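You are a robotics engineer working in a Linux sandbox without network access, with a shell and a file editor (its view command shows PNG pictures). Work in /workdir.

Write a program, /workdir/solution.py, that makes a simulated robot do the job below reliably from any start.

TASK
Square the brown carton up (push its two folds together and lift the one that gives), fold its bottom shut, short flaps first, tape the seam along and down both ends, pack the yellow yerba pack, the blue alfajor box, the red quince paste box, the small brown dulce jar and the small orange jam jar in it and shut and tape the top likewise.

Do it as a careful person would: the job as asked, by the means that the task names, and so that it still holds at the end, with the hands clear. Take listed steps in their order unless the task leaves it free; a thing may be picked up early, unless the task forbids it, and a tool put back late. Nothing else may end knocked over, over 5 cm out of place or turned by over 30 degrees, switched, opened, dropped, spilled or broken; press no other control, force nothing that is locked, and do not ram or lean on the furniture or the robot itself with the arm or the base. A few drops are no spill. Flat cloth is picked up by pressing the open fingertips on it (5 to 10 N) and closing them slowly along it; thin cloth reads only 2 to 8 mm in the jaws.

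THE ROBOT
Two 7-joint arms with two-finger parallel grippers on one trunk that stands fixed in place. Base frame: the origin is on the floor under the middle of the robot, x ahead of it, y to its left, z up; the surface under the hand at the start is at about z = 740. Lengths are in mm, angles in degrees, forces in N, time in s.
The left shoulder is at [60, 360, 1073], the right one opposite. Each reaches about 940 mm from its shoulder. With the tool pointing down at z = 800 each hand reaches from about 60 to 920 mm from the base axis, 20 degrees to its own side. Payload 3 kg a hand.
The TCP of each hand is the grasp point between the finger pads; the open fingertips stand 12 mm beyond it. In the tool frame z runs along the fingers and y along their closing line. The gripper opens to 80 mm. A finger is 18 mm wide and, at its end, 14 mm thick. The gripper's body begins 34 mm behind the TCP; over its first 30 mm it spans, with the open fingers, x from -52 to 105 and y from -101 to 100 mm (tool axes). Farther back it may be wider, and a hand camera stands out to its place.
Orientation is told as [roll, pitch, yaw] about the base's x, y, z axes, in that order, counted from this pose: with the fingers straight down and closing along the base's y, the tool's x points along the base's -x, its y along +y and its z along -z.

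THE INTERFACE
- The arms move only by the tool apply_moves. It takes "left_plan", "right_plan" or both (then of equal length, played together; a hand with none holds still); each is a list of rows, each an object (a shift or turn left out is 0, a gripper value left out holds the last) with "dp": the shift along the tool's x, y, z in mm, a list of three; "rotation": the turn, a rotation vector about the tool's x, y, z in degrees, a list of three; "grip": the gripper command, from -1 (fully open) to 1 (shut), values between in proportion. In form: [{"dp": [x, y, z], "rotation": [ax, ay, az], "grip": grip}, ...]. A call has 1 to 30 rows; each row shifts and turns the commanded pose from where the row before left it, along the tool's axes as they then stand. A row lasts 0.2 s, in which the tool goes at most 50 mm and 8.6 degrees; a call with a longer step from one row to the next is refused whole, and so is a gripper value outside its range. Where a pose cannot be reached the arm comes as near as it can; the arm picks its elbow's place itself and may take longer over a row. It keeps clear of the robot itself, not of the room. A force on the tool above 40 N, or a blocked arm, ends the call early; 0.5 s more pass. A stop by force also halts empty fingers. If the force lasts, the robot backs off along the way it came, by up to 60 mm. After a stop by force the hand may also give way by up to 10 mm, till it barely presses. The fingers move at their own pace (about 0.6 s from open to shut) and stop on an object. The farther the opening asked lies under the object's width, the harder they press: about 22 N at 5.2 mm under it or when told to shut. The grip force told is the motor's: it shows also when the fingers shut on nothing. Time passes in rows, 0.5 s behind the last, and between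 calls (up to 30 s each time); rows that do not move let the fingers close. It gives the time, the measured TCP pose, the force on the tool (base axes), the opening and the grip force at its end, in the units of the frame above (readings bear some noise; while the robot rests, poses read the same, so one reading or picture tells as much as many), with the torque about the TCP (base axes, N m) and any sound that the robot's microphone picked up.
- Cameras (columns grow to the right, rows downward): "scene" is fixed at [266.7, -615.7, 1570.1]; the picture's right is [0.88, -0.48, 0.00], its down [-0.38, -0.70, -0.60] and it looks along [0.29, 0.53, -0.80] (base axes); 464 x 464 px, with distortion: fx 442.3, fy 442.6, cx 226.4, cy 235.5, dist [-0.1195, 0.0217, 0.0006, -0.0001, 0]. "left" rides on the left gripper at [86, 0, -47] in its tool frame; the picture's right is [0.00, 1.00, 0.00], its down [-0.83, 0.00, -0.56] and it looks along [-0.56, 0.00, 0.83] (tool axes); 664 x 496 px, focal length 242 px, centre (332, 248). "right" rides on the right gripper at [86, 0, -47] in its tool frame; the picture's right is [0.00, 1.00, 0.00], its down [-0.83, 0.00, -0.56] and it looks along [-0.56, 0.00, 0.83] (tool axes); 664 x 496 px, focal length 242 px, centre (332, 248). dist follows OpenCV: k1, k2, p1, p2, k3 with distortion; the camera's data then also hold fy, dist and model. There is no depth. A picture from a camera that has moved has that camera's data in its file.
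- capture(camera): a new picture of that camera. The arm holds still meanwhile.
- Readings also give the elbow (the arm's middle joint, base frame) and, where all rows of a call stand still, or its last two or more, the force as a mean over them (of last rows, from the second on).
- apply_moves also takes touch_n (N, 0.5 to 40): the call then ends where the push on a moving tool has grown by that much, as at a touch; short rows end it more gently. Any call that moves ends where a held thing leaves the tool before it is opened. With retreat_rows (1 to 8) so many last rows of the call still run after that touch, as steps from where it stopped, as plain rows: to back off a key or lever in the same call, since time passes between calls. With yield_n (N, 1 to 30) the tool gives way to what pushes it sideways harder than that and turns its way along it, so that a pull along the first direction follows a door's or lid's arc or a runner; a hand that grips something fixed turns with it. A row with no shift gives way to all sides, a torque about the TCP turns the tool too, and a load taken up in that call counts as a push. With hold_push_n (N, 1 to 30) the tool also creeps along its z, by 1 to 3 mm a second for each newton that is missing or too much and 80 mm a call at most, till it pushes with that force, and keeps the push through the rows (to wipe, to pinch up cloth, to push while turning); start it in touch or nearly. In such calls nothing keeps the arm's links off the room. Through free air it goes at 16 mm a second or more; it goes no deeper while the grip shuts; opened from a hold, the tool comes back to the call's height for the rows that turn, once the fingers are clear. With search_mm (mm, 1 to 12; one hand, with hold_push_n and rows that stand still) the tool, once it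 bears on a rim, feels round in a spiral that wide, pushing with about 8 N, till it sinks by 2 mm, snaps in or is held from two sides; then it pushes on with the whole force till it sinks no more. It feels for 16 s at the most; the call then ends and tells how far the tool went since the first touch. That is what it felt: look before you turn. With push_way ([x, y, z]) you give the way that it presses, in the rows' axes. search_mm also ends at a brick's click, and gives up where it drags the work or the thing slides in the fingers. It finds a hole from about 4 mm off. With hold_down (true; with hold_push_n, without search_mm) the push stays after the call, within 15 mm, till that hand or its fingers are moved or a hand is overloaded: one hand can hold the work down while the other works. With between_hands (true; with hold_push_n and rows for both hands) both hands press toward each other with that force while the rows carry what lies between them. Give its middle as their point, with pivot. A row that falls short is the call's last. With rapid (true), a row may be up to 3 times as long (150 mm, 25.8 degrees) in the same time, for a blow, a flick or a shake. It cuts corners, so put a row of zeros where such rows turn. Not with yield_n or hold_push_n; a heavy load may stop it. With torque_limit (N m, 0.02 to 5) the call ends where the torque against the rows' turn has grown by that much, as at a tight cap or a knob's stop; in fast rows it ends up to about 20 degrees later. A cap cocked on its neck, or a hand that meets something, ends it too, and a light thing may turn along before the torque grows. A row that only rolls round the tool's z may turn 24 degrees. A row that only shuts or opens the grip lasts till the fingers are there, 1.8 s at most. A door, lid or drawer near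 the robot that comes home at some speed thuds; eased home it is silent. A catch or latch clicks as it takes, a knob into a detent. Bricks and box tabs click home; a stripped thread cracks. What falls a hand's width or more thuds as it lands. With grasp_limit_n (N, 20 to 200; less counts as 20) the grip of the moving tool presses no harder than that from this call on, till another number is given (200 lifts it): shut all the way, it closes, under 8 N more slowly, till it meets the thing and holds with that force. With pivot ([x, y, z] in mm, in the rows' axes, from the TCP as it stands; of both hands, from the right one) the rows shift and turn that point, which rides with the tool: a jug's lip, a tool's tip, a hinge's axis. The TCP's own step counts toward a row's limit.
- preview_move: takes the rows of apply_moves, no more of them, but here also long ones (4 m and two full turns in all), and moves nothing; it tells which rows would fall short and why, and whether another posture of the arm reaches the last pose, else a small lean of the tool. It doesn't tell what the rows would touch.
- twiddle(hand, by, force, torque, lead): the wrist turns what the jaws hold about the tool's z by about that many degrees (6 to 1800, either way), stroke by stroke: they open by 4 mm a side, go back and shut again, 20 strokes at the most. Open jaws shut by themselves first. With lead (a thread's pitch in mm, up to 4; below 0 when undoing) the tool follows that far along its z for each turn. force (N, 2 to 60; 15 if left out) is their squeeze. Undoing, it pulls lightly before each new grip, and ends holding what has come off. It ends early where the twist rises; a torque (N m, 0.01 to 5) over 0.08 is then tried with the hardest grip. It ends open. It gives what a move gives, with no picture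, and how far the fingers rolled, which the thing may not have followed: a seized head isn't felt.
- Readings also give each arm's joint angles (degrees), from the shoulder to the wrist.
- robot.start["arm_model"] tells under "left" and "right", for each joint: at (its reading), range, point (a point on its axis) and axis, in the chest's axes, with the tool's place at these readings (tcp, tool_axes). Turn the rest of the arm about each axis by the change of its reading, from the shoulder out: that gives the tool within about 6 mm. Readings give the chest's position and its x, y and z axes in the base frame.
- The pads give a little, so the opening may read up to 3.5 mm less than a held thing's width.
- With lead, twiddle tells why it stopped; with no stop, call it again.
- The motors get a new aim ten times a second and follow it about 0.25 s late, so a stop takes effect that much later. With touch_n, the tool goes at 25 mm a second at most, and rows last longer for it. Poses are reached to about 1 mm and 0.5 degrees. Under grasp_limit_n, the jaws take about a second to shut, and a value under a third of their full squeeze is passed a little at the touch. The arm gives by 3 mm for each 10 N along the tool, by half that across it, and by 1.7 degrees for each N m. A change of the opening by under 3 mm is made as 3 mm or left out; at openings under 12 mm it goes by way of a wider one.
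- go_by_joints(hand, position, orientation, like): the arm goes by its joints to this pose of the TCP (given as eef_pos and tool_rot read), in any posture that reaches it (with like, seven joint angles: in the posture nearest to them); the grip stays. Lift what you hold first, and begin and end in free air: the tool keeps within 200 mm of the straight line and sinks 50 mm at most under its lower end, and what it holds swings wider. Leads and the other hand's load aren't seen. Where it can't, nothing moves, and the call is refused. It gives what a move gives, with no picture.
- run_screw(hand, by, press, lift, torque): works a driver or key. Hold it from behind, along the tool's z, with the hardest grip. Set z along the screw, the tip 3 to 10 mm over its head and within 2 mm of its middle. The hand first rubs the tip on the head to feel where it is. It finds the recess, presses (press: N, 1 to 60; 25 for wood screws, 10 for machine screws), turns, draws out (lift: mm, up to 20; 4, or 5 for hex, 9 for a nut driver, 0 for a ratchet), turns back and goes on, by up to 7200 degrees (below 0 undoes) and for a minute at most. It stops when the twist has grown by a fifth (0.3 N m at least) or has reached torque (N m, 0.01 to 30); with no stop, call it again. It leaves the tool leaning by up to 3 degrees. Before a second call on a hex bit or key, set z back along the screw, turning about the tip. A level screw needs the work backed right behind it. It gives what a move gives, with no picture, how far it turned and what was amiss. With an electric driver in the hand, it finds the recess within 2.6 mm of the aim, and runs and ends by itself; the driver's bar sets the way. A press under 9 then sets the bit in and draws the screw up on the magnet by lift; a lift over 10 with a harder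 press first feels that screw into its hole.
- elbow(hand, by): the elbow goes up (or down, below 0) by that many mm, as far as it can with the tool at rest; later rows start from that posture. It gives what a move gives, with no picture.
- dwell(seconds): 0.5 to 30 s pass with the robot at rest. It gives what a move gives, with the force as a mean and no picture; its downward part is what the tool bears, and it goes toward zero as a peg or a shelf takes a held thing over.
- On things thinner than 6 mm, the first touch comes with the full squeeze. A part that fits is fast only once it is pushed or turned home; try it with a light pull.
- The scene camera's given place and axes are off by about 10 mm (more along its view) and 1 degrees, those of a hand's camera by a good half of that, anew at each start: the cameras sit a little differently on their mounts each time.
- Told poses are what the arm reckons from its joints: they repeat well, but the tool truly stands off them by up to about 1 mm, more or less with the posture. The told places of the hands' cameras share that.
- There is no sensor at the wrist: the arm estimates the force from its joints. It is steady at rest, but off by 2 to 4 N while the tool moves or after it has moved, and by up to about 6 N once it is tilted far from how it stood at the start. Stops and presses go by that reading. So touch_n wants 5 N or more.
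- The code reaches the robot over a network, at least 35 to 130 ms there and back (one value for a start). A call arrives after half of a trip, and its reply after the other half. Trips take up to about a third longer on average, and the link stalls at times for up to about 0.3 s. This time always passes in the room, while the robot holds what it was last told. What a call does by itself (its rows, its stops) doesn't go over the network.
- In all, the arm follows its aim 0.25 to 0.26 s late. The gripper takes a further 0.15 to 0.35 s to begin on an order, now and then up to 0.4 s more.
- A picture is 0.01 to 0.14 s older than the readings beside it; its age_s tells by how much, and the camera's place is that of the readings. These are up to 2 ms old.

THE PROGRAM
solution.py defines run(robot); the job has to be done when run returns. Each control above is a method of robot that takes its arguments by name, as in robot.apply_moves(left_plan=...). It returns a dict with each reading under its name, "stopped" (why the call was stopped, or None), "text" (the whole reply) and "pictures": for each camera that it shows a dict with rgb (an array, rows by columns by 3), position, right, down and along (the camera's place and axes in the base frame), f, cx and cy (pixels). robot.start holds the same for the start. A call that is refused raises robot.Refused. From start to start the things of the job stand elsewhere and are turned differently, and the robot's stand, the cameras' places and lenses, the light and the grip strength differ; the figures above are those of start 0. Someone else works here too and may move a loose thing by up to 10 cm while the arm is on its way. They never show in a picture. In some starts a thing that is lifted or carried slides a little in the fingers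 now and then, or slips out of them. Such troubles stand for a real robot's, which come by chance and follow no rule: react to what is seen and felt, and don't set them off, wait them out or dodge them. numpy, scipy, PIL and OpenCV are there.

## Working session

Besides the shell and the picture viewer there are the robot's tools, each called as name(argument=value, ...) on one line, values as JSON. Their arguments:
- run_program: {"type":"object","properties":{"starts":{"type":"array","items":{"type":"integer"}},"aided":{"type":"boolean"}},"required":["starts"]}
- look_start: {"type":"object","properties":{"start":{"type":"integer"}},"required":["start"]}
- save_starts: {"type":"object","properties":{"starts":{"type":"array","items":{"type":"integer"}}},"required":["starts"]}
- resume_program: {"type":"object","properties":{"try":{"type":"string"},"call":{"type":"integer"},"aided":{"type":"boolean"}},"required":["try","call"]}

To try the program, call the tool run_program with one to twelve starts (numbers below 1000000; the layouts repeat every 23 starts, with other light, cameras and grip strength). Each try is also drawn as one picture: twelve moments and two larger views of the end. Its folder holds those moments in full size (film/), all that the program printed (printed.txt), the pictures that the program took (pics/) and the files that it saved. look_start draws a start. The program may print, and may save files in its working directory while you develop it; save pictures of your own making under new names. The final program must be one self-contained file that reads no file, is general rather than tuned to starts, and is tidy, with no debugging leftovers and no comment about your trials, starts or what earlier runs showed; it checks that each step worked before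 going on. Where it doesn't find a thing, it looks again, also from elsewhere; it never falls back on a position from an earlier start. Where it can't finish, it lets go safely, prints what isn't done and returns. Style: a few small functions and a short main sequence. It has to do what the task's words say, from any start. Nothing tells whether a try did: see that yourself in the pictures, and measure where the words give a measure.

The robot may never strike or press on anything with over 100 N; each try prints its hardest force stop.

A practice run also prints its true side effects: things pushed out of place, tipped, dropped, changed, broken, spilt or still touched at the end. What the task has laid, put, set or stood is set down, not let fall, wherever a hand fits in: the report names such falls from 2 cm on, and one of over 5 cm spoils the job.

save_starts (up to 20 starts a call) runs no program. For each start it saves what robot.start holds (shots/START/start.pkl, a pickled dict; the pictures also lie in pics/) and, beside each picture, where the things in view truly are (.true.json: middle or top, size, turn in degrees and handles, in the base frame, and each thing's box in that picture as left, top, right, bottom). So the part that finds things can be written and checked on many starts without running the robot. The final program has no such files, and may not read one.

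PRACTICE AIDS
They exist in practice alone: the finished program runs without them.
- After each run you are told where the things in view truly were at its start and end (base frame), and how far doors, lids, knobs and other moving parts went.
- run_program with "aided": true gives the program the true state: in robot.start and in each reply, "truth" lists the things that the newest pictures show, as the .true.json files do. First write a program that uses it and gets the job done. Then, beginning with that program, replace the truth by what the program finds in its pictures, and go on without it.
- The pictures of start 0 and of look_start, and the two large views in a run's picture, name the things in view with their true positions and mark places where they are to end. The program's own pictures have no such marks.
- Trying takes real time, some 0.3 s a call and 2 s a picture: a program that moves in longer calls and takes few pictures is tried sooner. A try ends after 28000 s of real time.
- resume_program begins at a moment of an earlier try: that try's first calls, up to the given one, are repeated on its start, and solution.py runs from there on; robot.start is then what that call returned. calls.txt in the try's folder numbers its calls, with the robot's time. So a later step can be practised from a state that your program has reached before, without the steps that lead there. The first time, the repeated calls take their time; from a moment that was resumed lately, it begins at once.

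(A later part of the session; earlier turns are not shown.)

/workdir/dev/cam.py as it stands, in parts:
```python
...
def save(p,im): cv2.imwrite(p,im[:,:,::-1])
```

run_program(starts=[12,13,14,15,16,17], aided=true)

```text
start 12: the program ran to its end; ended at 1083 s after 706 calls; force stops 1, the hardest at 40 N; side effects: none; picture: runs/072_start12/film.png
truly, at the start (base frame, mm): yellow yerba pack middle [735.0, 174.0, 775.0], turned 170.0 degrees; brown carton inside top [515.0, -135.0, 823.0], turned -90.0 degrees; blue alfajor box middle [718.0, 84.0, 771.0], turned 170.0 degrees; red quince paste box middle [759.0, 307.0, 767.0], turned 170.0 degrees; small brown dulce jar middle [799.0, 239.0, 779.0], turned 170.0 degrees; small orange jam jar middle [697.0, 257.0, 779.0], turned 170.0 degrees; alfajor middle [420.0, 928.0, 889.0], turned 0.0 degrees; dessert plate middle [390.0, 928.0, 875.0], turned 0.0 degrees; brown carton back bottom flap middle [469.0, -295.0, 751.0], turned to 0.0 degrees (shut 90.0, open 0.0); brown carton back wall middle [560.0, -295.0, 751.0], turned to 178.0 degrees (shut 90.0, open 0.0); brown carton front bottom flap middle [469.0, -135.0, 742.0], turned to 0.0 degrees (shut 90.0, open 0.0); brown carton left bottom flap middle [473.0, -95.0, 748.0], turned to 0.0 degrees (shut 90.0, open 0.0); brown carton left wall middle [560.0, -95.0, 748.0], turned to 2.0 degrees (shut 90.0, open 0.0); brown carton back top flap middle [651.0, -295.0, 751.0], turned to 0.0 degrees (shut 90.0, open 0.0); brown carton front top flap middle [651.0, -135.0, 742.0], turned to 0.0 degrees (shut 90.0, open 0.0); brown carton left top flap middle [647.0, -95.0, 748.0], turned to 0.0 degrees (shut 90.0, open 0.0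)
truly, at the end (base frame, mm): brown carton middle [533.0, -94.0, 792.0], turned 27.0 degrees; brown carton right top flap middle [642.0, -130.0, 839.0], turned to 89.7 degrees (shut 90.0, open 0.0); brown carton left top flap middle [498.0, -203.0, 839.0], turned to 89.7 degrees (shut 90.0, open 0.0); brown carton front top flap middle [551.0, -130.0, 843.0], turned to 90.0 degrees (shut 90.0, open 0.0); brown carton back top flap middle [589.0, -203.0, 843.0], turned to 90.0 degrees (shut 90.0, open 0.0); brown carton right wall middle [679.0, -111.0, 792.0], turned to 89.8 degrees (shut 90.0, open 0.0); brown carton left wall middle [462.0, -222.0, 792.0], turned to 89.8 degrees (shut 90.0, open 0.0); brown carton back wall middle [607.0, -239.0, 792.0], turned to 90.2 degrees (shut 90.0, open 0.0); red tape gun middle [584.0, -533.0, 769.0], turned 0.0 degrees; green parts tray middle [737.0, 187.0, 746.0], turned 170.0 degrees; carton leaflet middle [900.0, -205.0, 873.0], turned -90.0 degrees
truly, parts that move: brown carton back bottom flap turns from 90 (shut) to 0 (open) degrees: 0 at the start, 0 to 90.1 on the way, 90 at the end; brown carton back wall turns from 90 (shut) to 0 (open) degrees: 178 at the start, 45.6 to 178 on the way, 90.2 at the end; brown carton front bottom flap turns from 90 (shut) to 0 (open) degrees: 0 at the start, -0.1 to 90.3 on the way, 90 at the end; brown carton left bottom flap turns from 90 (shut) to 0 (open) degrees: 0 at the start, 0 to 160.2 on the way, 89.7 at the end; brown carton left wall turns from 90 (shut) to 0 (open) degrees: 2 at the start, 2 to 134.4 on the way, 89.8 at the end; brown carton back top flap turns from 90 (shut) to 0 (open) degrees: 0 at the start, -65.4 to 90.3 on the way, 90 at the end; brown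 carton front top flap turns from 90 (shut) to 0 (open) degrees: 0 at the start, -64.2 to 90.3 on the way, 90 at the end; brown carton left top flap turns from 90 (shut) to 0 (open) degrees: 0 at the start, -0.2 to 98 on the way, 89.7 at the end
Trying to shut the top: stopped in row 4 (left hand): the force on the tool passed its limit at 40 N (the readings are from after the stop); the commanded pose is now the measured one.
all done 706 1316

start 13: the program ran to its end; ended at 1033 s after 683 calls; force stops 1, the hardest at 40 N; side effects: none; picture: runs/072_start13/film.png
truly, at the start (base frame, mm): brown carton middle [645.0, -177.0, 742.0], turned -79.0 degrees; yellow yerba pack middle [752.0, 158.0, 775.0], turned -121.0 degrees; brown carton inside top [601.0, -185.0, 823.0], turned -79.0 degrees; blue alfajor box middle [831.0, 111.0, 771.0], turned -121.0 degrees; red quince paste box middle [636.0, 227.0, 767.0], turned -121.0 degrees; small brown dulce jar middle [714.0, 241.0, 779.0], turned -121.0 degrees; small orange jam jar middle [661.0, 152.0, 779.0], turned -121.0 degrees; brown carton left bottom flap middle [551.0, -154.0, 748.0], turned to 0.0 degrees (shut 90.0, open 0.0); brown carton front bottom flap middle [555.0, -194.0, 742.0], turned to 0.0 degrees (shut 90.0, open 0.0); brown carton left wall middle [637.0, -137.0, 748.0], turned to 2.0 degrees (shut 90.0, open 0.0); brown carton back bottom flap middle [586.0, -351.0, 751.0], turned to 0.0 degrees (shut 90.0, open 0.0); brown carton back wall middle [675.0, -333.0, 751.0], turned to 178.0 degrees (shut 90.0, open 0.0); brown carton left top flap middle [723.0, -120.0, 748.0], turned to 0.0 degrees (shut 90.0, open 0.0); brown carton front top flap middle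 [734.0, -159.0, 742.0], turned to 0.0 degrees (shut 90.0, open 0.0); green parts tray middle [741.0, 165.0, 746.0], turned -121.0 degrees; brown carton back top flap middle [765.0, -316.0, 751.0], turned to 0.0 degrees (shut 90.0, open 0.0)
truly, at the end (base frame, mm): brown carton middle [540.0, -102.0, 792.0], turned 23.0 degrees; brown carton right top flap middle [647.0, -145.0, 839.0], turned to 89.7 degrees (shut 90.0, open 0.0); brown carton left top flap middle [497.0, -208.0, 839.0], turned to 89.7 degrees (shut 90.0, open 0.0); brown carton front top flap middle [555.0, -139.0, 843.0], turned to 90.0 degrees (shut 90.0, open 0.0); brown carton back top flap middle [589.0, -215.0, 843.0], turned to 89.9 degrees (shut 90.0, open 0.0); brown carton right wall middle [684.0, -129.0, 792.0], turned to 89.4 degrees (shut 90.0, open 0.0); brown carton left wall middle [460.0, -225.0, 792.0], turned to 89.4 degrees (shut 90.0, open 0.0); brown carton back wall middle [605.0, -252.0, 792.0], turned to 90.6 degrees (shut 90.0, open 0.0); green parts tray middle [741.0, 165.0, 746.0], turned -121.0 degrees; red tape gun middle [637.0, -628.0, 769.0], turned -1.0 degrees
truly, parts that move: brown carton left bottom flap turns from 90 (shut) to 0 (open) degrees: 0 at the start, 0 to 161.8 on the way, 89.7 at the end; brown carton front bottom flap turns from 90 (shut) to 0 (open) degrees: 0 at the start, 0 to 90.3 on the way, 90 at the end; brown carton left wall turns from 90 (shut) to 0 (open) degrees: 2 at the start, 2 to 134.6 on the way, 89.4 at the end; brown carton back bottom flap turns from 90 (shut) to 0 (open) degrees: 0 at the start, 0 to 90.3 on the way, 90 at the end; brown carton back wall turns from 90 (shut) to 0 (open) degrees: 178 at the start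, 45.4 to 178 on the way, 90.6 at the end; brown carton left top flap turns from 90 (shut) to 0 (open) degrees: 0 at the start, -1 to 98.9 on the way, 89.7 at the end; brown carton front top flap turns from 90 (shut) to 0 (open) degrees: 0 at the start, -64.3 to 90.3 on the way, 90 at the end; brown carton back top flap turns from 90 (shut) to 0 (open) degrees: 0 at the start, -66 to 90.3 on the way, 89.9 at the end
Trying to pack the yerba pack: stopped in row 6 (left hand): the held thing left the tool; the commanded pose is now the measured one.
Letting go: stopped in row 6 (left hand): the force on the tool passed its limit at 40 N (the readings are from after the stop); the commanded pose is now the measured one.
all done 683 1254

start 14: the program ran to its end; ended at 691 s after 508 calls; force stops 0; side effects: none; picture: runs/072_start14/film.png
truly, at the start (base frame, mm): brown carton middle [587.0, -199.0, 742.0], turned -96.0 degrees; yellow yerba pack middle [553.0, 86.0, 775.0], turned -77.0 degrees; brown carton inside top [542.0, -195.0, 823.0], turned -96.0 degrees; blue alfajor box middle [643.0, 107.0, 771.0], turned -77.0 degrees; red quince paste box middle [421.0, 56.0, 767.0], turned -77.0 degrees; small brown dulce jar middle [468.0, 120.0, 779.0], turned -77.0 degrees; small orange jam jar middle [491.0, 19.0, 779.0], turned -77.0 degrees; brown carton back bottom flap middle [479.0, -349.0, 751.0], turned to 0.0 degrees (shut 90.0, open 0.0); brown carton back wall middle [570.0, -358.0, 751.0], turned to 178.0 degrees (shut 90.0, open 0.0); green parts tray middle [540.0, 83.0, 746.0], turned -77.0 degrees; brown carton back top flap middle [661.0, -368.0, 751.0], turned to 0.0 degrees (shut 90.0, open 0.0); brown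 carton front bottom flap middle [496.0, -190.0, 742.0], turned to 0.0 degrees (shut 90.0, open 0.0); brown carton left bottom flap middle [504.0, -151.0, 748.0], turned to 0.0 degrees (shut 90.0, open 0.0); brown carton left wall middle [591.0, -159.0, 748.0], turned to 2.0 degrees (shut 90.0, open 0.0); brown carton front top flap middle [677.0, -209.0, 742.0], turned to 0.0 degrees (shut 90.0, open 0.0); red tape gun middle [550.0, -625.0, 769.0], turned 19.0 degrees
truly, at the end (base frame, mm): brown carton middle [499.0, -178.0, 871.0], turned -156.0 degrees; yellow yerba pack middle [553.0, 86.0, 775.0], turned -77.0 degrees; brown carton inside top [532.0, -253.0, 916.0], turned -156.0 degrees; blue alfajor box middle [643.0, 107.0, 771.0], turned -77.0 degrees; red quince paste box middle [421.0, 56.0, 767.0], turned -77.0 degrees; small brown dulce jar middle [468.0, 120.0, 779.0], turned -77.0 degrees; small orange jam jar middle [491.0, 19.0, 779.0], turned -77.0 degrees; red tape gun middle [551.0, -621.0, 769.0], turned 20.0 degrees; brown carton front bottom flap middle [515.0, -216.0, 922.0], turned to 90.3 degrees (shut 90.0, open 0.0); brown carton right bottom flap middle [457.0, -286.0, 918.0], turned to 90.0 degrees (shut 90.0, open 0.0); brown carton left bottom flap middle [606.0, -221.0, 918.0], turned to 90.0 degrees (shut 90.0, open 0.0); brown carton back bottom flap middle [548.0, -291.0, 922.0], turned to 90.2 degrees (shut 90.0, open 0.0); brown carton right wall middle [420.0, -303.0, 871.0], turned to 89.8 degrees (shut 90.0, open 0.0); brown carton back wall middle [564.0, -328.0, 871.0], turned to 90.2 degrees (shut 90.0, open 0.0); brown carton front top flap middle [499.0, -178.0, 780.0], turned to 0.1 degrees (shut 90.0, open 0.0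); brown carton back top flap middle [564.0, -327.0, 780.0], turned to 1.9 degrees (shut 90.0, open 0.0)
truly, parts that move: brown carton back bottom flap turns from 90 (shut) to 0 (open) degrees: 0 at the start, 0 to 90.2 on the way, 90.2 at the end; brown carton back wall turns from 90 (shut) to 0 (open) degrees: 178 at the start, 45.8 to 178 on the way, 90.2 at the end; brown carton back top flap turns from 90 (shut) to 0 (open) degrees: 0 at the start, -0.4 to 2.3 on the way, 1.9 at the end; brown carton front bottom flap turns from 90 (shut) to 0 (open) degrees: 0 at the start, -0.1 to 90.3 on the way, 90.3 at the end; brown carton left bottom flap turns from 90 (shut) to 0 (open) degrees: 0 at the start, 0 to 161 on the way, 90 at the end; brown carton left wall turns from 90 (shut) to 0 (open) degrees: 2 at the start, 2 to 134.2 on the way, 89.8 at the end; brown carton front top flap turns from 90 (shut) to 0 (open) degrees: 0 at the start, 0 to 1.4 on the way, 0.1 at the end; brown carton left top flap turns from 90 (shut) to 0 (open) degrees: 0 at the start, 0 to 0 on the way, 0 at the end
Trying to tape the bottom: a place is out of the left arm's reach.
Trying to tape the bottom: a place is out of the left arm's reach.
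Trying to tape the bottom: a place is out of the left arm's reach.
Trying to tape the bottom: a place is out of the left arm's reach.
failed at tape the bottom 505 Trouble('gave up')

start 15: the program ran to its end; ended at 1412 s after 961 calls; force stops 1, the hardest at 46 N; side effects: none; picture: runs/072_start15/film.png
truly, at the start (base frame, mm): brown carton middle [577.0, -167.0, 742.0], turned -92.0 degrees; yellow yerba pack middle [550.0, 122.0, 775.0], turned 83.0 degrees; brown carton inside top [532.0, -165.0, 823.0], turned -92.0 degrees; blue alfajor box middle [459.0, 133.0, 771.0], turned 83.0 degrees; red quince paste box middle [684.0, 106.0, 767.0], turned 83.0 degrees; small brown dulce jar middle [618.0, 61.0, 779.0], turned 83.0 degrees; small orange jam jar middle [631.0, 165.0, 779.0], turned 83.0 degrees; brown carton back wall middle [572.0, -327.0, 751.0], turned to 178.0 degrees (shut 90.0, open 0.0); brown carton back top flap middle [663.0, -329.0, 751.0], turned to 0.0 degrees (shut 90.0, open 0.0); brown carton left wall middle [578.0, -127.0, 748.0], turned to 2.0 degrees (shut 90.0, open 0.0); brown carton front top flap middle [668.0, -169.0, 742.0], turned to 0.0 degrees (shut 90.0, open 0.0); brown carton left top flap middle [665.0, -129.0, 748.0], turned to 0.0 degrees (shut 90.0, open 0.0); brown carton back bottom flap middle [481.0, -324.0, 751.0], turned to 0.0 degrees (shut 90.0, open 0.0); brown carton front bottom flap middle [485.0, -164.0, 742.0], turned to 0.0 degrees (shut 90.0, open 0.0); brown carton left bottom flap middle [490.0, -124.0, 748.0], turned to 0.0 degrees (shut 90.0, open 0.0); carton leaflet middle [865.0, -348.0, 873.0], turned -100.0 degrees
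truly, at the end (base frame, mm): brown carton middle [469.0, -86.0, 792.0], turned 23.0 degrees; red tape gun middle [547.0, -604.0, 769.0], turned -15.0 degrees; brown carton right top flap middle [576.0, -130.0, 839.0], turned to 90.0 degrees (shut 90.0, open 0.0); brown carton back top flap middle [518.0, -199.0, 843.0], turned to 90.2 degrees (shut 90.0, open 0.0); brown carton front top flap middle [485.0, -124.0, 843.0], turned to 90.3 degrees (shut 90.0, open 0.0); brown carton left top flap middle [427.0, -194.0, 839.0], turned to 90.0 degrees (shut 90.0, open 0.0); brown carton right wall middle [613.0, -114.0, 792.0], turned to 89.9 degrees (shut 90.0, open 0.0); brown carton back wall middle [534.0, -237.0, 792.0], turned to 90.1 degrees (shut 90.0, open 0.0); brown carton left wall middle [390.0, -210.0, 792.0], turned to 89.9 degrees (shut 90.0, open 0.0); green parts tray middle [563.0, 120.0, 746.0], turned 83.0 degrees; carton leaflet middle [865.0, -348.0, 873.0], turned -100.0 degrees
truly, parts that move: brown carton back wall turns from 90 (shut) to 0 (open) degrees: 178 at the start, 45.9 to 178 on the way, 90.1 at the end; brown carton back top flap turns from 90 (shut) to 0 (open) degrees: 0 at the start, -66.6 to 90.3 on the way, 90.2 at the end; brown carton left wall turns from 90 (shut) to 0 (open) degrees: 2 at the start, 2 to 134.1 on the way, 89.9 at the end; brown carton front top flap turns from 90 (shut) to 0 (open) degrees: 0 at the start, -64.3 to 90.3 on the way, 90.3 at the end; brown carton left top flap turns from 90 (shut) to 0 (open) degrees: 0 at the start, 0 to 100.2 on the way, 90 at the end; brown carton back bottom flap turns from 90 (shut) to 0 (open) degrees: 0 at the start, 0 to 90.3 on the way, 90 at the end; brown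 carton front bottom flap turns from 90 (shut) to 0 (open) degrees: 0 at the start, 0 to 90.3 on the way, 90 at the end; brown carton left bottom flap turns from 90 (shut) to 0 (open) degrees: 0 at the start, 0 to 163.5 on the way, 89.7 at the end
Trying to shut the top: stopped in row 2 (right hand): the arm was blocked (hand on something outside); the commanded pose is now the measured one.
Trying to shut the top: stopped in row 4 (left hand): the force on the tool passed its limit at 46 N (the readings are from after the stop); the commanded pose is now the measured one.
Trying to tape the top: stopped in row 8 (left hand): the arm was blocked; the commanded pose is now the measured one.
Trying to tape the top: stopped in row 8 (left hand): the arm was blocked; the commanded pose is now the measured one.
Trying to tape the top: stopped in row 8 (left hand): the arm was blocked; the commanded pose is now the measured one.
Trying to tape the top: stopped in row 8 (left hand): the arm was blocked; the commanded pose is now the measured one.
failed at tape the top 958 Trouble('gave up')

start 16: the program ran to its end; ended at 666 s after 477 calls; force stops 0; side effects: none; picture: runs/072_start16/film.png
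truly, at the start (base frame, mm): brown carton middle [663.0, -274.0, 742.0], turned -64.0 degrees; yellow yerba pack middle [664.0, 43.0, 775.0], turned 180.0 degrees; brown carton inside top [623.0, -293.0, 823.0], turned -64.0 degrees; blue alfajor box middle [664.0, -49.0, 771.0], turned 180.0 degrees; red quince paste box middle [664.0, 178.0, 767.0], turned 180.0 degrees; small brown dulce jar middle [716.0, 118.0, 779.0], turned 180.0 degrees; small orange jam jar middle [612.0, 118.0, 779.0], turned 180.0 degrees; green parts tray middle [664.0, 56.0, 746.0], turned 180.0 degrees; brown carton left bottom flap middle [567.0, -276.0, 748.0], turned to 0.0 degrees (shut 90.0, open 0.0); brown carton front bottom flap middle [581.0, -314.0, 742.0], turned to 0.0 degrees (shut 90.0, open 0.0); brown carton left wall middle [646.0, -238.0, 748.0], turned to 2.0 degrees (shut 90.0, open 0.0); brown carton back bottom flap middle [651.0, -458.0, 751.0], turned to 0.0 degrees (shut 90.0, open 0.0); brown carton left top flap middle [724.0, -200.0, 748.0], turned to 0.0 degrees (shut 90.0, open 0.0); brown carton back wall middle [733.0, -418.0, 751.0], turned to 178.0 degrees (shut 90.0, open 0.0); brown carton front top flap middle [745.0, -234.0, 742.0], turned to 0.0 degrees (shut 90.0, open 0.0); brown carton back top flap middle [815.0, -378.0, 751.0], turned to 0.0 degrees (shut 90.0, open 0.0)
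truly, at the end (base frame, mm): brown carton middle [521.0, -156.0, 871.0], turned -156.0 degrees; yellow yerba pack middle [664.0, 43.0, 775.0], turned 180.0 degrees; brown carton inside top [554.0, -231.0, 916.0], turned -156.0 degrees; blue alfajor box middle [664.0, -49.0, 771.0], turned 180.0 degrees; red quince paste box middle [664.0, 178.0, 767.0], turned 180.0 degrees; small brown dulce jar middle [716.0, 118.0, 779.0], turned 180.0 degrees; small orange jam jar middle [612.0, 118.0, 779.0], turned 180.0 degrees; red tape gun middle [680.0, -651.0, 769.0], turned 8.0 degrees; brown carton front bottom flap middle [537.0, -193.0, 922.0], turned to 90.3 degrees (shut 90.0, open 0.0); brown carton right bottom flap middle [479.0, -264.0, 918.0], turned to 90.0 degrees (shut 90.0, open 0.0); brown carton left bottom flap middle [628.0, -198.0, 918.0], turned to 90.0 degrees (shut 90.0, open 0.0); brown carton back bottom flap middle [569.0, -269.0, 922.0], turned to 90.2 degrees (shut 90.0, open 0.0); brown carton right wall middle [442.0, -280.0, 871.0], turned to 89.6 degrees (shut 90.0, open 0.0); brown carton front top flap middle [521.0, -156.0, 780.0], turned to 0.7 degrees (shut 90.0, open 0.0); brown carton back wall middle [586.0, -306.0, 871.0], turned to 90.4 degrees (shut 90.0, open 0.0); brown carton right top flap middle [442.0, -280.0, 784.0], turned to -0.0 degrees (shut 90.0, open 0.0)
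truly, parts that move: brown carton left bottom flap turns from 90 (shut) to 0 (open) degrees: 0 at the start, 0 to 160.3 on the way, 90 at the end; brown carton front bottom flap turns from 90 (shut) to 0 (open) degrees: 0 at the start, -0.2 to 90.3 on the way, 90.3 at the end; brown carton left wall turns from 90 (shut) to 0 (open) degrees: 2 at the start, 2 to 134.1 on the way, 89.6 at the end; brown carton back bottom flap turns from 90 (shut) to 0 (open) degrees: 0 at the start, 0 to 90.3 on the way, 90.2 at the end; brown carton left top flap turns from 90 (shut) to 0 (open) degrees: 0 at the start, 0 to 0 on the way, 0 at the end; brown carton back wall turns from 90 (shut) to 0 (open) degrees: 178 at the start, 45.9 to 178 on the way, 90.4 at the end; brown carton front top flap turns from 90 (shut) to 0 (open) degrees: 0 at the start, 0 to 1.9 on the way, 0.7 at the end; brown carton back top flap turns from 90 (shut) to 0 (open) degrees: 0 at the start, 0 to 2.1 on the way, 1.3 at the end
Trying to tape the bottom: a place is out of the left arm's reach.
Trying to tape the bottom: a place is out of the left arm's reach.
Trying to tape the bottom: a place is out of the left arm's reach.
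Trying to tape the bottom: a place is out of the left arm's reach.
failed at tape the bottom 474 Trouble('gave up')

start 17: the program ran to its end; ended at 805 s after 559 calls; force stops 4, the hardest at 54 N; side effects: none; picture: runs/072_start17/film.png
truly, at the start (base frame, mm): brown carton middle [474.0, -175.0, 742.0], turned -94.0 degrees; yellow yerba pack middle [486.0, 148.0, 775.0], turned 109.0 degrees; brown carton inside top [429.0, -172.0, 823.0], turned -94.0 degrees; blue alfajor box middle [399.0, 118.0, 771.0], turned 109.0 degrees; red quince paste box middle [614.0, 192.0, 767.0], turned 109.0 degrees; small brown dulce jar middle [574.0, 123.0, 779.0], turned 109.0 degrees; small orange jam jar middle [540.0, 222.0, 779.0], turned 109.0 degrees; carton leaflet middle [724.0, -236.0, 873.0], turned -89.0 degrees; brown carton front top flap middle [565.0, -181.0, 742.0], turned to 0.0 degrees (shut 90.0, open 0.0); brown carton left top flap middle [564.0, -141.0, 748.0], turned to 0.0 degrees (shut 90.0, open 0.0); brown carton back top flap middle [555.0, -340.0, 751.0], turned to 0.0 degrees (shut 90.0, open 0.0); brown carton left wall middle [477.0, -135.0, 748.0], turned to 2.0 degrees (shut 90.0, open 0.0); brown carton back wall middle [464.0, -335.0, 751.0], turned to 178.0 degrees (shut 90.0, open 0.0); brown carton left bottom flap middle [389.0, -129.0, 748.0], turned to 0.0 degrees (shut 90.0, open 0.0); brown carton front bottom flap middle [383.0, -169.0, 742.0], turned to 0.0 degrees (shut 90.0, open 0.0); brown carton back bottom flap middle [372.0, -329.0, 751.0], turned to 0.0 degrees (shut 90.0, open 0.0)
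truly, at the end (base frame, mm): brown carton middle [434.0, -94.0, 871.0], turned -154.0 degrees; yellow yerba pack middle [486.0, 148.0, 775.0], turned 109.0 degrees; brown carton inside top [469.0, -167.0, 916.0], turned -154.0 degrees; blue alfajor box middle [399.0, 118.0, 771.0], turned 109.0 degrees; red quince paste box middle [614.0, 192.0, 767.0], turned 109.0 degrees; small brown dulce jar middle [574.0, 123.0, 779.0], turned 109.0 degrees; small orange jam jar middle [540.0, 222.0, 779.0], turned 109.0 degrees; brown carton left bottom flap middle [541.0, -132.0, 918.0], turned to 90.0 degrees (shut 90.0, open 0.0); red tape gun middle [399.0, -551.0, 769.0], turned -15.0 degrees; brown carton front bottom flap middle [452.0, -130.0, 922.0], turned to 90.3 degrees (shut 90.0, open 0.0); brown carton back bottom flap middle [485.0, -206.0, 922.0], turned to 90.2 degrees (shut 90.0, open 0.0); brown carton left wall middle [578.0, -116.0, 871.0], turned to 88.9 degrees (shut 90.0, open 0.0); brown carton right bottom flap middle [395.0, -204.0, 918.0], turned to 90.0 degrees (shut 90.0, open 0.0); brown carton back wall middle [502.0, -243.0, 871.0], turned to 91.1 degrees (shut 90.0, open 0.0); brown carton right wall middle [358.0, -221.0, 871.0], turned to 88.9 degrees (shut 90.0, open 0.0); brown carton back top flap middle [502.0, -241.0, 780.0], turned to 1.7 degrees (shut 90.0, open 0.0)
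truly, parts that move: brown carton front top flap turns from 90 (shut) to 0 (open) degrees: 0 at the start, -1.6 to 1.9 on the way, -0 at the end; brown carton left top flap turns from 90 (shut) to 0 (open) degrees: 0 at the start, 0 to 0 on the way, 0 at the end; brown carton back top flap turns from 90 (shut) to 0 (open) degrees: 0 at the start, -0.2 to 3.9 on the way, 1.7 at the end; brown carton left wall turns from 90 (shut) to 0 (open) degrees: 2 at the start, 2 to 134.1 on the way, 88.9 at the end; brown carton back wall turns from 90 (shut) to 0 (open) degrees: 178 at the start, 45.9 to 178 on the way, 91.1 at the end; brown carton left bottom flap turns from 90 (shut) to 0 (open) degrees: 0 at the start, 0 to 162.4 on the way, 90 at the end; brown carton front bottom flap turns from 90 (shut) to 0 (open) degrees: 0 at the start, -0.2 to 90.3 on the way, 90.3 at the end; brown carton back bottom flap turns from 90 (shut) to 0 (open) degrees: 0 at the start, 0 to 90.3 on the way, 90.2 at the end
Trying to tape the bottom: stopped in row 21 (right hand): the force on the tool passed its limit at 52 N (the readings are from after the stop); the commanded pose is now the measured one.
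Trying to tape the bottom: stopped in row 20 (right hand): the force on the tool passed its limit at 51 N (the readings are from after the stop); the commanded pose is now the measured one.
Trying to tape the bottom: stopped in row 21 (right hand): the force on the tool passed its limit at 54 N (the readings are from after the stop); the commanded pose is now the measured one.
Trying to tape the bottom: stopped in row 21 (right hand): the force on the tool passed its limit at 46 N (the readings are from after the stop); the commanded pose is now the measured one.
failed at tape the bottom 556 Trouble('gave up')
```

```bash
cd /workdir/runs; for s in 12 13 14 15 16 17; do echo "== $s: $(grep -m1 '^G' 072_start$s/log.txt | sed 's/.*grip/grip/')  $(grep '^L' 072_start$s/log.txt | tr '\n' ' ') $(grep '^V tape' 072_start$s/log.txt | cut -c14- | tr '\n' ' ')"; grep '^TROUBLE\|^SITE' 072_start$s/log.txt | sed 's/the commanded pose.*one//; s/(the readings are from after the stop)//' | cut -c1-250 | uniq | head -8; done
```

```text
== 12: grip 22.9  L 0 0.8 L 0 2.7   [1.0, 1.0, 1.0]  [0.09, 0.0, 0.0]  [1.0, 1.0, 1.0] 
SITE [515. -99.  -3.]
SITE [ 519. -101.   -3.]
SITE [ 513. -165.   90.]
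SITE [ 573. -155.   25.]
TROUBLE ['stops so far: 1, the hardest at 40 N', 'stopped in row 4 (left hand): the force on the tool passed its limit at 40 N ; '] [  37.   38.   15.  103.   93.    3. -110.] [   2.   28.    5.  115.   43.   62. -139.] [[132.0, 45.0], [137.0, 45.0]]
== 13: grip 42.0  L 0 -0.2 L 0 1.5   [1.0, 1.0, 1.0]  [0.06, 0.0, 0.0]  [1.0, 1.0, 1.0] 
SITE [ 645. -178.   11.]
SITE [ 582. -181.   82.]
SITE [ 578. -178.   22.]
TROUBLE ['stopped in row 6 (left hand): the held thing left the tool; '] [16. 39. -3. 86. 15. 60. 65.] [ -4. -19.  -6. 142.  16.  55. -88.] [[137.0, 501.0], [106.0, 501.0]]
TROUBLE ['stops so far: 1, the hardest at 40 N', 'stopped in row 6 (left hand): the force on the tool passed its limit at 40 N ; '] [12. 51.  3. 79. 11. 54. 66.] [ -4. -20.  -6. 140.  15.  58. -88.] [[137.0, 535.0], [111.0, 535.0]]
== 14: grip 38.0  L 0 -0.2 L 0 -0.5 L 0 -0.0 L 0 -0.3  
SITE [ 513. -260.  -29.]
SITE [ 515. -258.  -28.]
SITE [ 523. -210.   76.]
SITE [ 534. -247.   24.]
== 15: grip 45.5  L 0 1.5 L 0 2.7 L 0 1.7 L 0 1.2 L 0 1.5   [1.0, 1.0, 1.0]  [0.14, 0.0, 0.0] 
SITE [ 613. -221.  -22.]
SITE [ 614. -219.  -22.]
SITE [ 558. -207.   79.]
SITE [ 532. -209.   23.]
TROUBLE ['stops so far: 1', 'stopped in row 2 (right hand): the arm was blocked (hand on something outside); '] [ 50.  42.   0.  88.  -3.  56. -15.] [-56.   6.  55. 165. -50.  -0. -65.] [[116.0, 12.0], [27.0, 12.0]]
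TROUBLE ['stops so far: 2, the hardest at 46 N', 'stopped in row 4 (left hand): the force on the tool passed its limit at 46 N ; '] [ -18.   80.   76.  108. -104.   39.   32.] [  -5.   22.    6.  126.   43.   59. -144.] [[137.0, 66.0], [134.0, 66.0]]
TROUBLE ['stops so far: 3, the hardest at 46 N', 'stopped in row 8 (left hand): the arm was blocked; '] [ 64.  44. -24.  89.  22.  50.  57.] [  7. -20. -17. 159.  59.  86.   7.] [[97.0, 12.0], [51.0, 12.0]]
TROUBLE ['stops so far: 4, the hardest at 46 N', 'stopped in row 8 (left hand): the arm was blocked; '] [ 63.  44. -22.  89.  20.  50.  57.] [  9. -20. -19. 160.  59.  86.   7.] [[100.0, 10.0], [50.0, 10.0]]
== 16: grip 41.6  L 0 0.2 L 0 0.8 L 0 1.5 L 0 0.8  
SITE [ 521. -284.    2.]
SITE [ 523. -285.    7.]
SITE [ 594. -258.   72.]
SITE [ 554. -228.   25.]
== 17: grip 26.0  L 0 1.5 L 0 0.7 L 0 0.7 L 0 1.0  
SITE [ 450. -172.  -19.]
SITE [ 449. -170.  -14.]
SITE [ 453. -235.   95.]
SITE [ 471. -164.   26.]
TROUBLE ["right hand out of reach, approached as far as the arm can: row 21 (row 21: the arm would meet the robot's body; short by 3.0 mm and 1.0 degrees)", 'stops so far: 1, the hardest at 52 N'] [ 73.  35. -31.  94.  21.  56.  61.] [-29. -37.  -6. 
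TROUBLE ["right hand out of reach, approached as far as the arm can: row 20 (row 20: the arm would meet the robot's body; short by 3.0 mm and 1.0 degrees)", 'stops so far: 2, the hardest at 52 N'] [ 72.  35. -30.  94.  20.  57.  61.] [-30. -35.  -4. 
TROUBLE ["right hand out of reach, approached as far as the arm can: row 21 (row 21: the arm would meet the robot's body; short by 5.0 mm and 1.0 degrees)", 'stops so far: 3, the hardest at 54 N'] [ 70.  35. -28.  94.  18.  56.  62.] [-29. -35.  -5. 
TROUBLE ["right hand out of reach, approached as far as the arm can: row 20 (row 20: the arm would meet the robot's body; short by 4.0 mm and 1.0 degrees)", 'stops so far: 4, the hardest at 54 N'] [ 69.  34. -26.  94.  18.  56.  63.] [-30. -36.  -3. 
```

```bash
cd /workdir/runs; grep -B6 -A16 -m1 'held thing' 072_start13/log.txt | cut -c1-130; echo; grep -B14 -A3 -m1 '^RETRY' 072_start14/log.txt | cut -c1-130; echo;  grep -B10 -A2 -m1 '^RETRY' 072_start17/log.txt | cut -c1-330
```

```text
  364 go_by left [-1,0,3] [-2,2,1] 72.9 80.0 
  365 go_by left [-1,-1,1] [-2,1,1] 72.9 80.0 
  366 apply l [-1,0,1] [-2,1,1] 72.9 80.0 
F 367 yerba pack [751. 157.  59.]  [1.0] err [ 1.  -0.3] -0.3 
  368 apply l [-2,2,3] [-1,2,1] 72.9 80.0 
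  369 apply l [-2,2,3] [-1,2,1] 53.8 80.0 
  370 apply l [-1,-1,0] [-2,2,1] 41.0 80.0 stopped in row 6 (left hand): the held thing left the tool; the commanded pose is now t
TROUBLE ['stopped in row 6 (left hand): the held thing left the tool; the commanded pose is now the measured one'] [16. 39. -3. 86
RETRY 370 stopped in row 6 (left hand): the held thing left the tool; the commanded pose is now the measured one
  371 dwell  [-1,0,0] [-2,2,1] 29.2 80.0 
  372 apply r [-1,0,0] [-2,2,1] 14.0 80.0 
  373 apply r [0,0,-1] [0,0,-1] 0.4 80.0 
  374 apply l [-1,0,-1] [0,0,0] 0.4 80.0 
  375 apply r [-1,0,0] [0,0,0] 0.4 80.0 
  376 go_by left [-2,1,2] [-1,1,0] 0.4 80.0 
  377 apply l [-2,1,2] [-1,1,0] 0.4 80.0 
  378 apply l [-1,-1,2] [0,2,0] 0.4 80.0 stopped in row 6 (left hand): the force on the tool passed its limit at 40 N (the reading
TROUBLE ['stops so far: 1, the hardest at 40 N', 'stopped in row 6 (left hand): the force on the tool passed its limit at 40 N (th
  379 apply l [-1,-1,2] [-1,2,0] 80.0 80.0 
  380 go_by left [-1,0,-1] [-2,2,0] 80.0 80.0 
  381 go_by left [-1,1,0] [-2,2,1] 80.0 80.0 
  382 go_by left [0,2,0] [-1,2,1] 80.0 80.0 
  383 go_by left [-1,2,0] [-1,2,1] 80.0 80.0 

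  274 apply r [0,0,12] [2,-1,-3] 78.7 22.1 
  275 apply r [-3,0,13] [8,2,-1] 78.7 22.4  heard: rip, rip
G 276 [-0.4  2.2  0.3] [-0.2 -1.7 -1.4] grip 38.0
  277 apply r [-1,0,12] [4,0,-2] 79.0 22.1  heard: rip
G 278 [0.7 0.3 0.4] [-0.3  0.2 -0.5] grip 38.1
  279 apply r [0,0,1] [4,1,0] 79.7 22.1 stopped in row 10 (right hand): the force on the tool changed by as much as was asked; the
L 0 -0.2
  280 apply r [-1,1,0] [4,0,7] 79.7 22.1  heard: rip, rip
  281 apply l [1,0,0] [4,0,7] 79.7 22.1 
  282 apply l [-1,0,0] [4,0,7] 79.7 22.1 
  283 apply r [-1,0,0] [4,0,6] 79.7 22.1  heard: rip, rip, rip
G 284 [-0.3  0.3  0.1] [-0.5 -0.  -1.6] grip 38.1
  285 apply l [-1,0,0] [3,0,7] 79.7 22.1 
  286 apply l [1,0,0] [3,0,7] 79.7 22.1 
RETRY 286 a place is out of the left arm's reach
  287 dwell  [0,0,1] [4,0,7] 79.7 22.1 
  288 apply l [1,0,1] [3,0,7] 79.7 22.1 
  289 apply l [0,0,-1] [3,0,8] 79.7 22.1 

G 294 [ 0.8  0.4 -0.4] [ 0.4 -0.4 -1.2] grip 26.0
  295 apply l [0,1,-1] [0,0,2] 79.6 22.0 
  296 apply l [-1,0,-1] [0,-1,2] 79.6 22.0 
  297 go_by left [0,1,0] [1,0,1] 79.6 22.0 
  298 go_by left [0,1,-1] [1,-1,1] 79.6 22.0 
  299 apply l [1,0,0] [1,-1,0] 79.6 22.0 
  300 apply l [3,2,2] [-1,-2,2] 79.6 22.0 
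  301 apply l [0,0,1] [-3,-5,5] 79.4 22.0 
  302 apply r [-1,0,0] [8,-4,3] 79.6 22.1 stopped in row 21 (right hand): the force on the tool passed its limit at 52 N (the readings are from after the stop); the commanded pose is now the m heard: rip
TROUBLE ["right hand out of reach, approached as far as the arm can: row 21 (row 21: the arm would meet the robot's body; short by 3.0 mm and 1.0 degrees)", 'stops so far: 1, the hardest at 52 N'] [ 73.  35. -31.  94.  21.  56.  61.] [-29. -37.  -6. 171.  48. 110. -24.] [[118.0, 50.0], [-15.0, 50.0]]
RETRY 302 stopped in row 21 (right hand): the force on the tool passed its limit at 52 N (the readings are from after the stop); the commanded pose is now the measured one
  303 dwell  [-1,-1,1] [4,-5,4] 79.6 22.1 
  304 apply l [-1,-1,1] [4,-5,3] 79.6 22.1 
```

```bash
cd /workdir/runs; ls 072_start17/film 072_start15/film 072_start12/film | tr '\n' ' '; python3 - <<'E'
from PIL import Image
import glob
f=sorted(glob.glob('/workdir/runs/072_start17/film/*.png'))
ims=[Image.open(f[k]).convert('RGB') for k in (5,6,7,8)]
W=Image.new('RGB',(1280,800))
for k,i in enumerate(ims): W.paste(i,(640*(k%2),400*(k//2)))
W.save('/workdir/dev/a.png')
E
```

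```text
072_start12/film: 00_0s.png 01_31s.png 02_80s.png 03_115s.png 04_171s.png 05_244s.png 06_346s.png 07_494s.png 08_682s.png 09_797s.png 10_933s.png 11_1083s.png  072_start15/film: 00_0s.png 01_45s.png 02_94s.png 03_147s.png 04_220s.png 05_357s.png 06_493s.png 07_714s.png 08_834s.png 09_1037s.png 10_1212s.png 11_1412s.png  072_start17/film: 00_0s.png 01_33s.png 02_55s.png 03_102s.png 04_144s.png 05_212s.png 06_267s.png 07_368s.png 08_509s.png 09_663s.png 10_736s.png 11_805s.png 
```

View /workdir/dev/a.png

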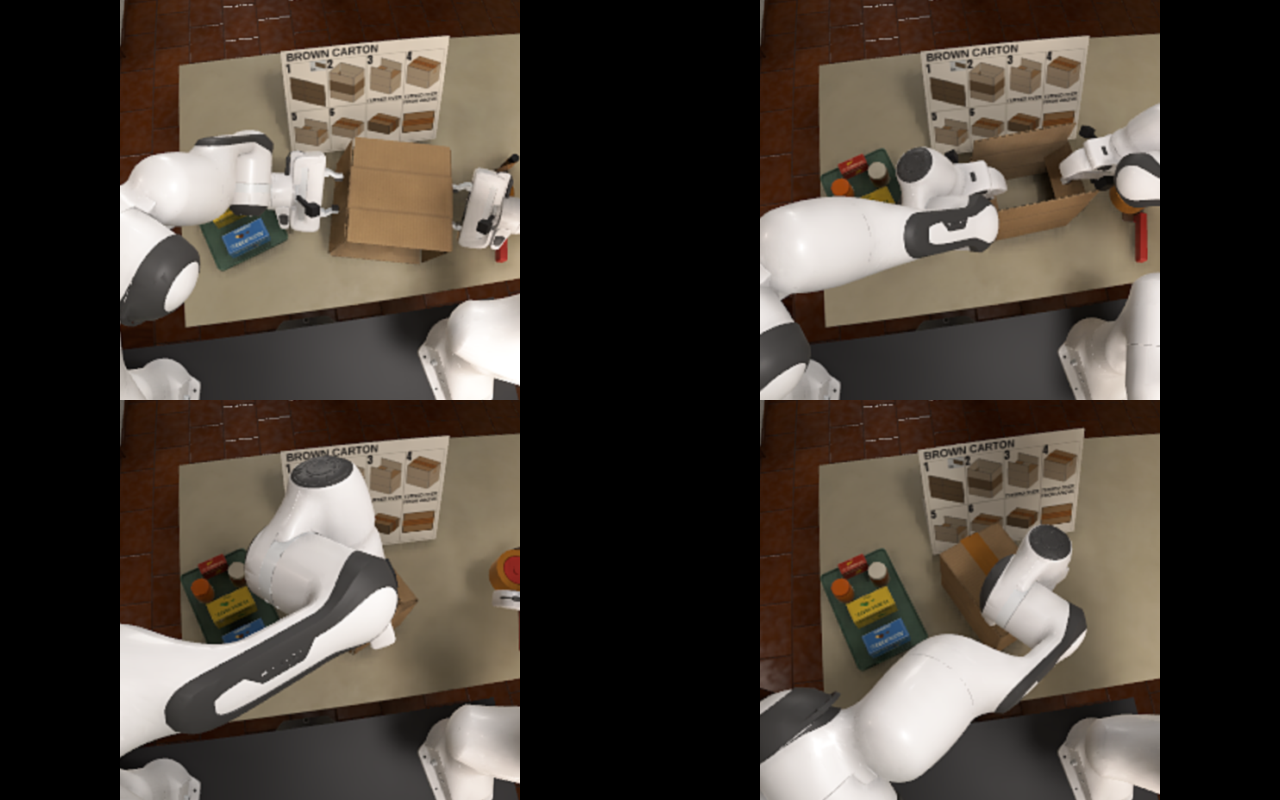

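```bash
cd /workdir/runs; grep -A28 '^STEP 14' 072_start12/log.txt | grep -v '^TROU' | cut -c1-110; echo; grep -A52 '^STEP 14' 072_start15/log.txt | grep -v '^TROU\|go_by' | cut -c1-130
```

```text
STEP 14 shut the top 538
  539 apply l [0,1,0] [-1,0,0] 80.1 80.1 
  540 go_by left [-1,0,1] [0,-1,-1] 80.1 80.1 
  541 go_by left [1,1,0] [0,0,0] 80.1 80.1 
  542 go_by left [-1,1,0] [-3,0,0] 80.1 80.1 
  543 apply l [-1,1,0] [-2,0,-1] 80.1 80.1 
  544 apply r [-1,1,0] [-3,0,-1] 80.1 80.1 
  545 go_by right [-1,2,0] [-2,-1,0] 80.1 80.1 
  546 apply r [-1,2,0] [-2,-1,0] 80.1 80.1 
F 548 carton [ 570. -167.   27.] [-29. -29.  -0.  -3.] [0.75] err [-0.4  0.8] -0.6 Bb90 Bf90 Bl90 Br90 Tb-31 T
  549 apply l [-1,2,0] [-2,-1,0] 80.1 80.1 
  550 go_by left [0,2,0] [-2,-1,-2] 80.1 80.1 
  551 go_by left [0,2,0] [-2,-2,-2] 80.1 80.1 
  552 apply l [1,2,1] [-2,-2,-2] 80.1 80.1 
  553 apply r [0,2,1] [-2,-2,-2] 80.1 80.1 
  554 go_by right [0,1,1] [0,-1,0] 80.1 80.1 
  555 apply r [0,1,1] [0,-1,0] 80.1 80.1 
R [0.74]
  558 apply lr [0,1,1] [0,-2,-1] 80.1 80.1 
  559 apply lr [1,3,4] [1,3,4] 80.1 80.1 
  560 apply lr [0,4,3] [1,2,4] 80.1 80.1 
  561 apply r [-1,4,4] [0,0,0] 80.1 80.1 
  562 apply r [-1,4,4] [0,0,-1] 80.1 50.1 
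  563 go_by right [-2,3,4] [0,-1,0] 80.1 50.1 
  564 go_by right [-2,4,4] [-1,-2,-1] 80.1 50.1 
  565 apply r [-1,3,4] [-1,-2,-1] 80.1 50.1 
  566 apply r [-2,4,5] [0,-2,0] 80.1 50.1 
  567 apply r [-1,4,4] [0,-7,0] 80.1 50.1 
  568 apply l [0,1,-1] [2,-5,1] 80.1 49.8 

STEP 14 shut the top 540
  541 apply l [0,0,-1] [0,0,-1] 79.6 79.9 
  545 apply l [0,1,-2] [-2,-1,0] 79.6 79.9 
  546 apply r [0,1,-2] [-2,-1,0] 79.6 79.9 
  548 apply r [1,1,-2] [1,-1,0] 79.6 79.9 
F 550 carton [ 528. -216.   23.] [-32. -31.  -1.  -0.] [0.8] err [-0.8 -1.2] -0.3 Bb90 Bf90 Bl90 Br90 Tb-31 Tf-30 Tl0 Tr-1 w90
  551 apply l [0,1,-2] [1,-1,0] 79.6 79.9 
  554 apply l [1,1,0] [0,0,0] 79.6 79.9 
  555 apply r [1,1,0] [0,0,0] 79.6 79.9 
  557 apply r [0,0,0] [1,-1,1] 79.6 79.9 
R [0.79]
  560 apply lr [1,0,0] [-1,0,0] 79.6 79.9 
  561 apply lr [2,0,1] [1,2,4] 79.9 79.9 
  562 apply lr [2,0,2] [1,2,4] 79.9 79.9 
  563 apply r [-2,-1,1] [-1,0,3] 79.6 79.9 stopped in row 2 (right hand): the arm was blocked (hand on something outside); the com
RETRY 563 stopped in row 2 (right hand): the arm was blocked (hand on something outside); the commanded pose is now the measured o
  564 dwell  [-1,-1,1] [0,0,3] 79.6 79.9 
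  565 apply l [-1,-1,1] [0,0,3] 79.6 79.9 
  566 apply l [1,1,-1] [0,0,3] 79.6 79.9 
  567 apply r [0,1,0] [0,0,3] 79.6 79.9 
  568 apply r [0,0,1] [0,0,1] 79.6 79.9 
  569 apply l [0,0,-1] [0,0,2] 79.6 79.9 
  570 apply r [0,0,0] [0,-1,0] 79.6 79.9 
  571 apply l [0,0,0] [0,-1,0] 79.6 79.9 
  572 apply l [0,0,-1] [-1,-2,0] 79.6 79.9 
  573 apply l [0,1,0] [0,0,0] 79.6 79.9 
  576 apply l [1,0,0] [-1,-2,0] 79.6 79.9 
  577 apply r [1,0,0] [-1,-2,0] 79.6 79.9 
  583 apply r [0,0,-1] [0,-1,0] 79.6 79.9 
F 585 carton [ 527. -216.   24.] [-31. -31.  52.  59.] [0.75] err [-1.4 -1.8] -0.5 Bb90 Bf90 Bl90 Br90 Tb-31 Tf-30 Tl57 Tr50 w90
  586 apply l [0,1,-1] [0,-1,0] 79.6 79.9 
  588 apply l [0,1,-2] [0,-1,0] 79.6 79.9 
  589 apply r [0,1,-2] [0,-1,0] 79.6 79.9 
  591 apply r [0,1,-2] [2,0,0] 79.6 79.9 
F 593 carton [ 527. -216.   23.] [-31. -31.  52.  60.] [0.78] err [-1.4 -2. ] -0.5 Bb90 Bf90 Bl90 Br90 Tb-31 Tf-30 Tl57 Tr50 w90
  594 apply l [0,1,-2] [2,0,0] 79.6 79.9 
```

```bash
cd /workdir/runs; grep -A36 '^STEP 14' 072_start12/log.txt | tail -8| grep -v '^TROU' | cut -c1-110; echo; grep -A100 '^STEP 14' 072_start15/log.txt | tail -48| grep -v '^TROU\|go_by' | cut -c1-130 | head -28; for s in 12 13 15; do grep '^F.*carton' 072_start$s/log.txt | tail -9 | cut -c1-60; echo; done
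```

```text
  569 apply l [0,1,-1] [1,-5,1] 80.1 49.8 
  570 apply r [0,1,-1] [-6,3,10] 80.1 50.1 
  571 apply l [0,1,-1] [-5,2,10] 50.1 50.1 
  572 apply l [-4,6,5] [-3,1,10] 50.1 50.1 
  573 apply l [0,4,5] [-2,-4,4] 50.1 50.1 stopped in row 4 (left hand): the force on the tool passed its limit
RETRY 573 stopped in row 4 (left hand): the force on the tool passed its limit at 40 N (the readings are from 
  574 dwell  [0,4,4] [-2,-4,3] 50.1 50.1 

  597 apply l [0,0,-1] [-1,-1,0] 79.6 79.9 
  598 apply r [0,0,-1] [-1,-1,0] 79.6 79.9 
  600 apply r [0,0,-2] [0,0,0] 79.6 79.9 
R [0.73]
  603 apply lr [0,-1,-1] [-1,0,0] 79.6 79.9 
  604 apply lr [0,0,1] [1,0,4] 79.6 79.9 
  605 apply lr [0,-1,1] [1,0,4] 79.6 79.9 
  606 apply r [0,0,2] [0,-1,-1] 79.6 79.9 
  607 apply r [1,0,2] [0,-1,-1] 79.6 50.0 
  610 apply r [0,0,3] [-3,-2,0] 79.6 50.0 
  611 apply r [0,0,3] [-2,-1,0] 79.6 50.0 
  612 apply r [0,2,1] [1,-8,2] 79.6 50.0 
  613 apply l [1,0,-2] [-2,-5,-1] 79.6 50.0 
  614 apply l [0,2,-1] [-1,-6,-1] 79.6 50.0 
  615 apply r [0,2,-1] [-1,-3,0] 79.6 50.0 
  616 apply l [0,2,-1] [-1,-2,0] 49.7 50.0 
  617 apply l [-4,13,14] [0,-3,0] 49.7 50.0 
  618 apply l [-4,8,2] [1,-6,-1] 49.7 50.0 stopped in row 4 (left hand): the force on the tool passed its limit at 46 N (the readi
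RETRY 618 stopped in row 4 (left hand): the force on the tool passed its limit at 46 N (the readings are from after the stop); the
  619 dwell  [-2,7,3] [1,-7,0] 49.7 50.0 
  620 apply l [-2,7,3] [1,-7,0] 49.7 50.0 
  621 apply l [0,3,-2] [0,-5,0] 49.7 50.0 
  622 apply r [0,3,-2] [0,-5,-1] 49.7 50.0 
  623 apply r [0,3,-2] [-2,-1,-1] 49.7 50.0 
  624 apply l [0,2,-2] [-1,-2,0] 49.7 50.0 
  625 apply r [0,2,-2] [-2,-1,-1] 49.7 50.0 
  626 apply l [0,2,-1] [-2,0,0] 79.6 50.0 
  632 apply l [0,2,0] [-1,-2,-1] 79.6 50.0 
F 446 carton [ 565. -159.   26.] [-29. -30.   1.  -1.] [0.83
F 481 carton [ 565. -159.   26.] [-30. -30.   1.  -1.] [0.82
F 514 carton [ 570. -166.   26.] [-30. -30.   1.  -1.] [0.86
F 538 carton [ 570. -166.   26.] [-30. -30.   1.  -1.] [0.86
F 548 carton [ 570. -167.   27.] [-29. -29.  -0.  -3.] [0.75
F 591 carton [ 570. -166.   27.] [  48.   50. -147.   80.] [
F 599 carton [ 570. -166.   27.] [  48.   50. -148.   78.] [
F 635 carton [ 570. -167.   27.] [49. 52. 81. 78.] [0.81] er
F 706 carton [ 570. -167.   27.] [86. 86. 82. 82.] [0.88] er

F 399 carton [ 577. -179.   22.] [-33. -30.   1.  -1.] [0.88
F 442 carton [ 569. -181.   23.] [-33. -30.   1.  -2.] [0.9]
F 471 carton [ 572. -179.   23.] [-32. -30.   2.  -2.] [0.9]
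F 509 carton [ 571. -179.   23.] [-32. -30.   1.  -2.] [0.89
F 540 carton [ 571. -179.   23.] [-33. -30.   1.  -2.] [0.88
F 566 carton [ 571. -179.   23.] [-32. -30.   1.  -2.] [0.89
F 576 carton [ 572. -181.   23.] [-29. -30.  -0.  -2.] [0.76
F 612 carton [ 570. -179.   24.] [44. 51. 82. 59.] [0.84] er
F 683 carton [ 572. -179.   23.] [85. 85. 82. 81.] [0.89] er

F 550 carton [ 528. -216.   23.] [-32. -31.  -1.  -0.] [0.8]
F 585 carton [ 527. -216.   24.] [-31. -31.  52.  59.] [0.75
F 593 carton [ 527. -216.   23.] [-31. -31.  52.  60.] [0.78
F 637 carton [ 502. -161.   23.] [-8.  3. 53. 55.] [0.86] er
F 645 carton [ 502. -161.   24.] [-8.  3. 53. 55.] [0.88] er
F 682 carton [ 502. -160.   23.] [46. 51. 77. 74.] [0.89] er
F 755 carton [ 501. -160.   23.] [86. 86. 83. 83.] [0.91] er
F 827 carton [ 502. -159.   23.] [87. 86. 83. 83.] [0.88] er
F 899 carton [ 502. -160.   23.] [87. 86. 83. 82.] [0.89] er
```

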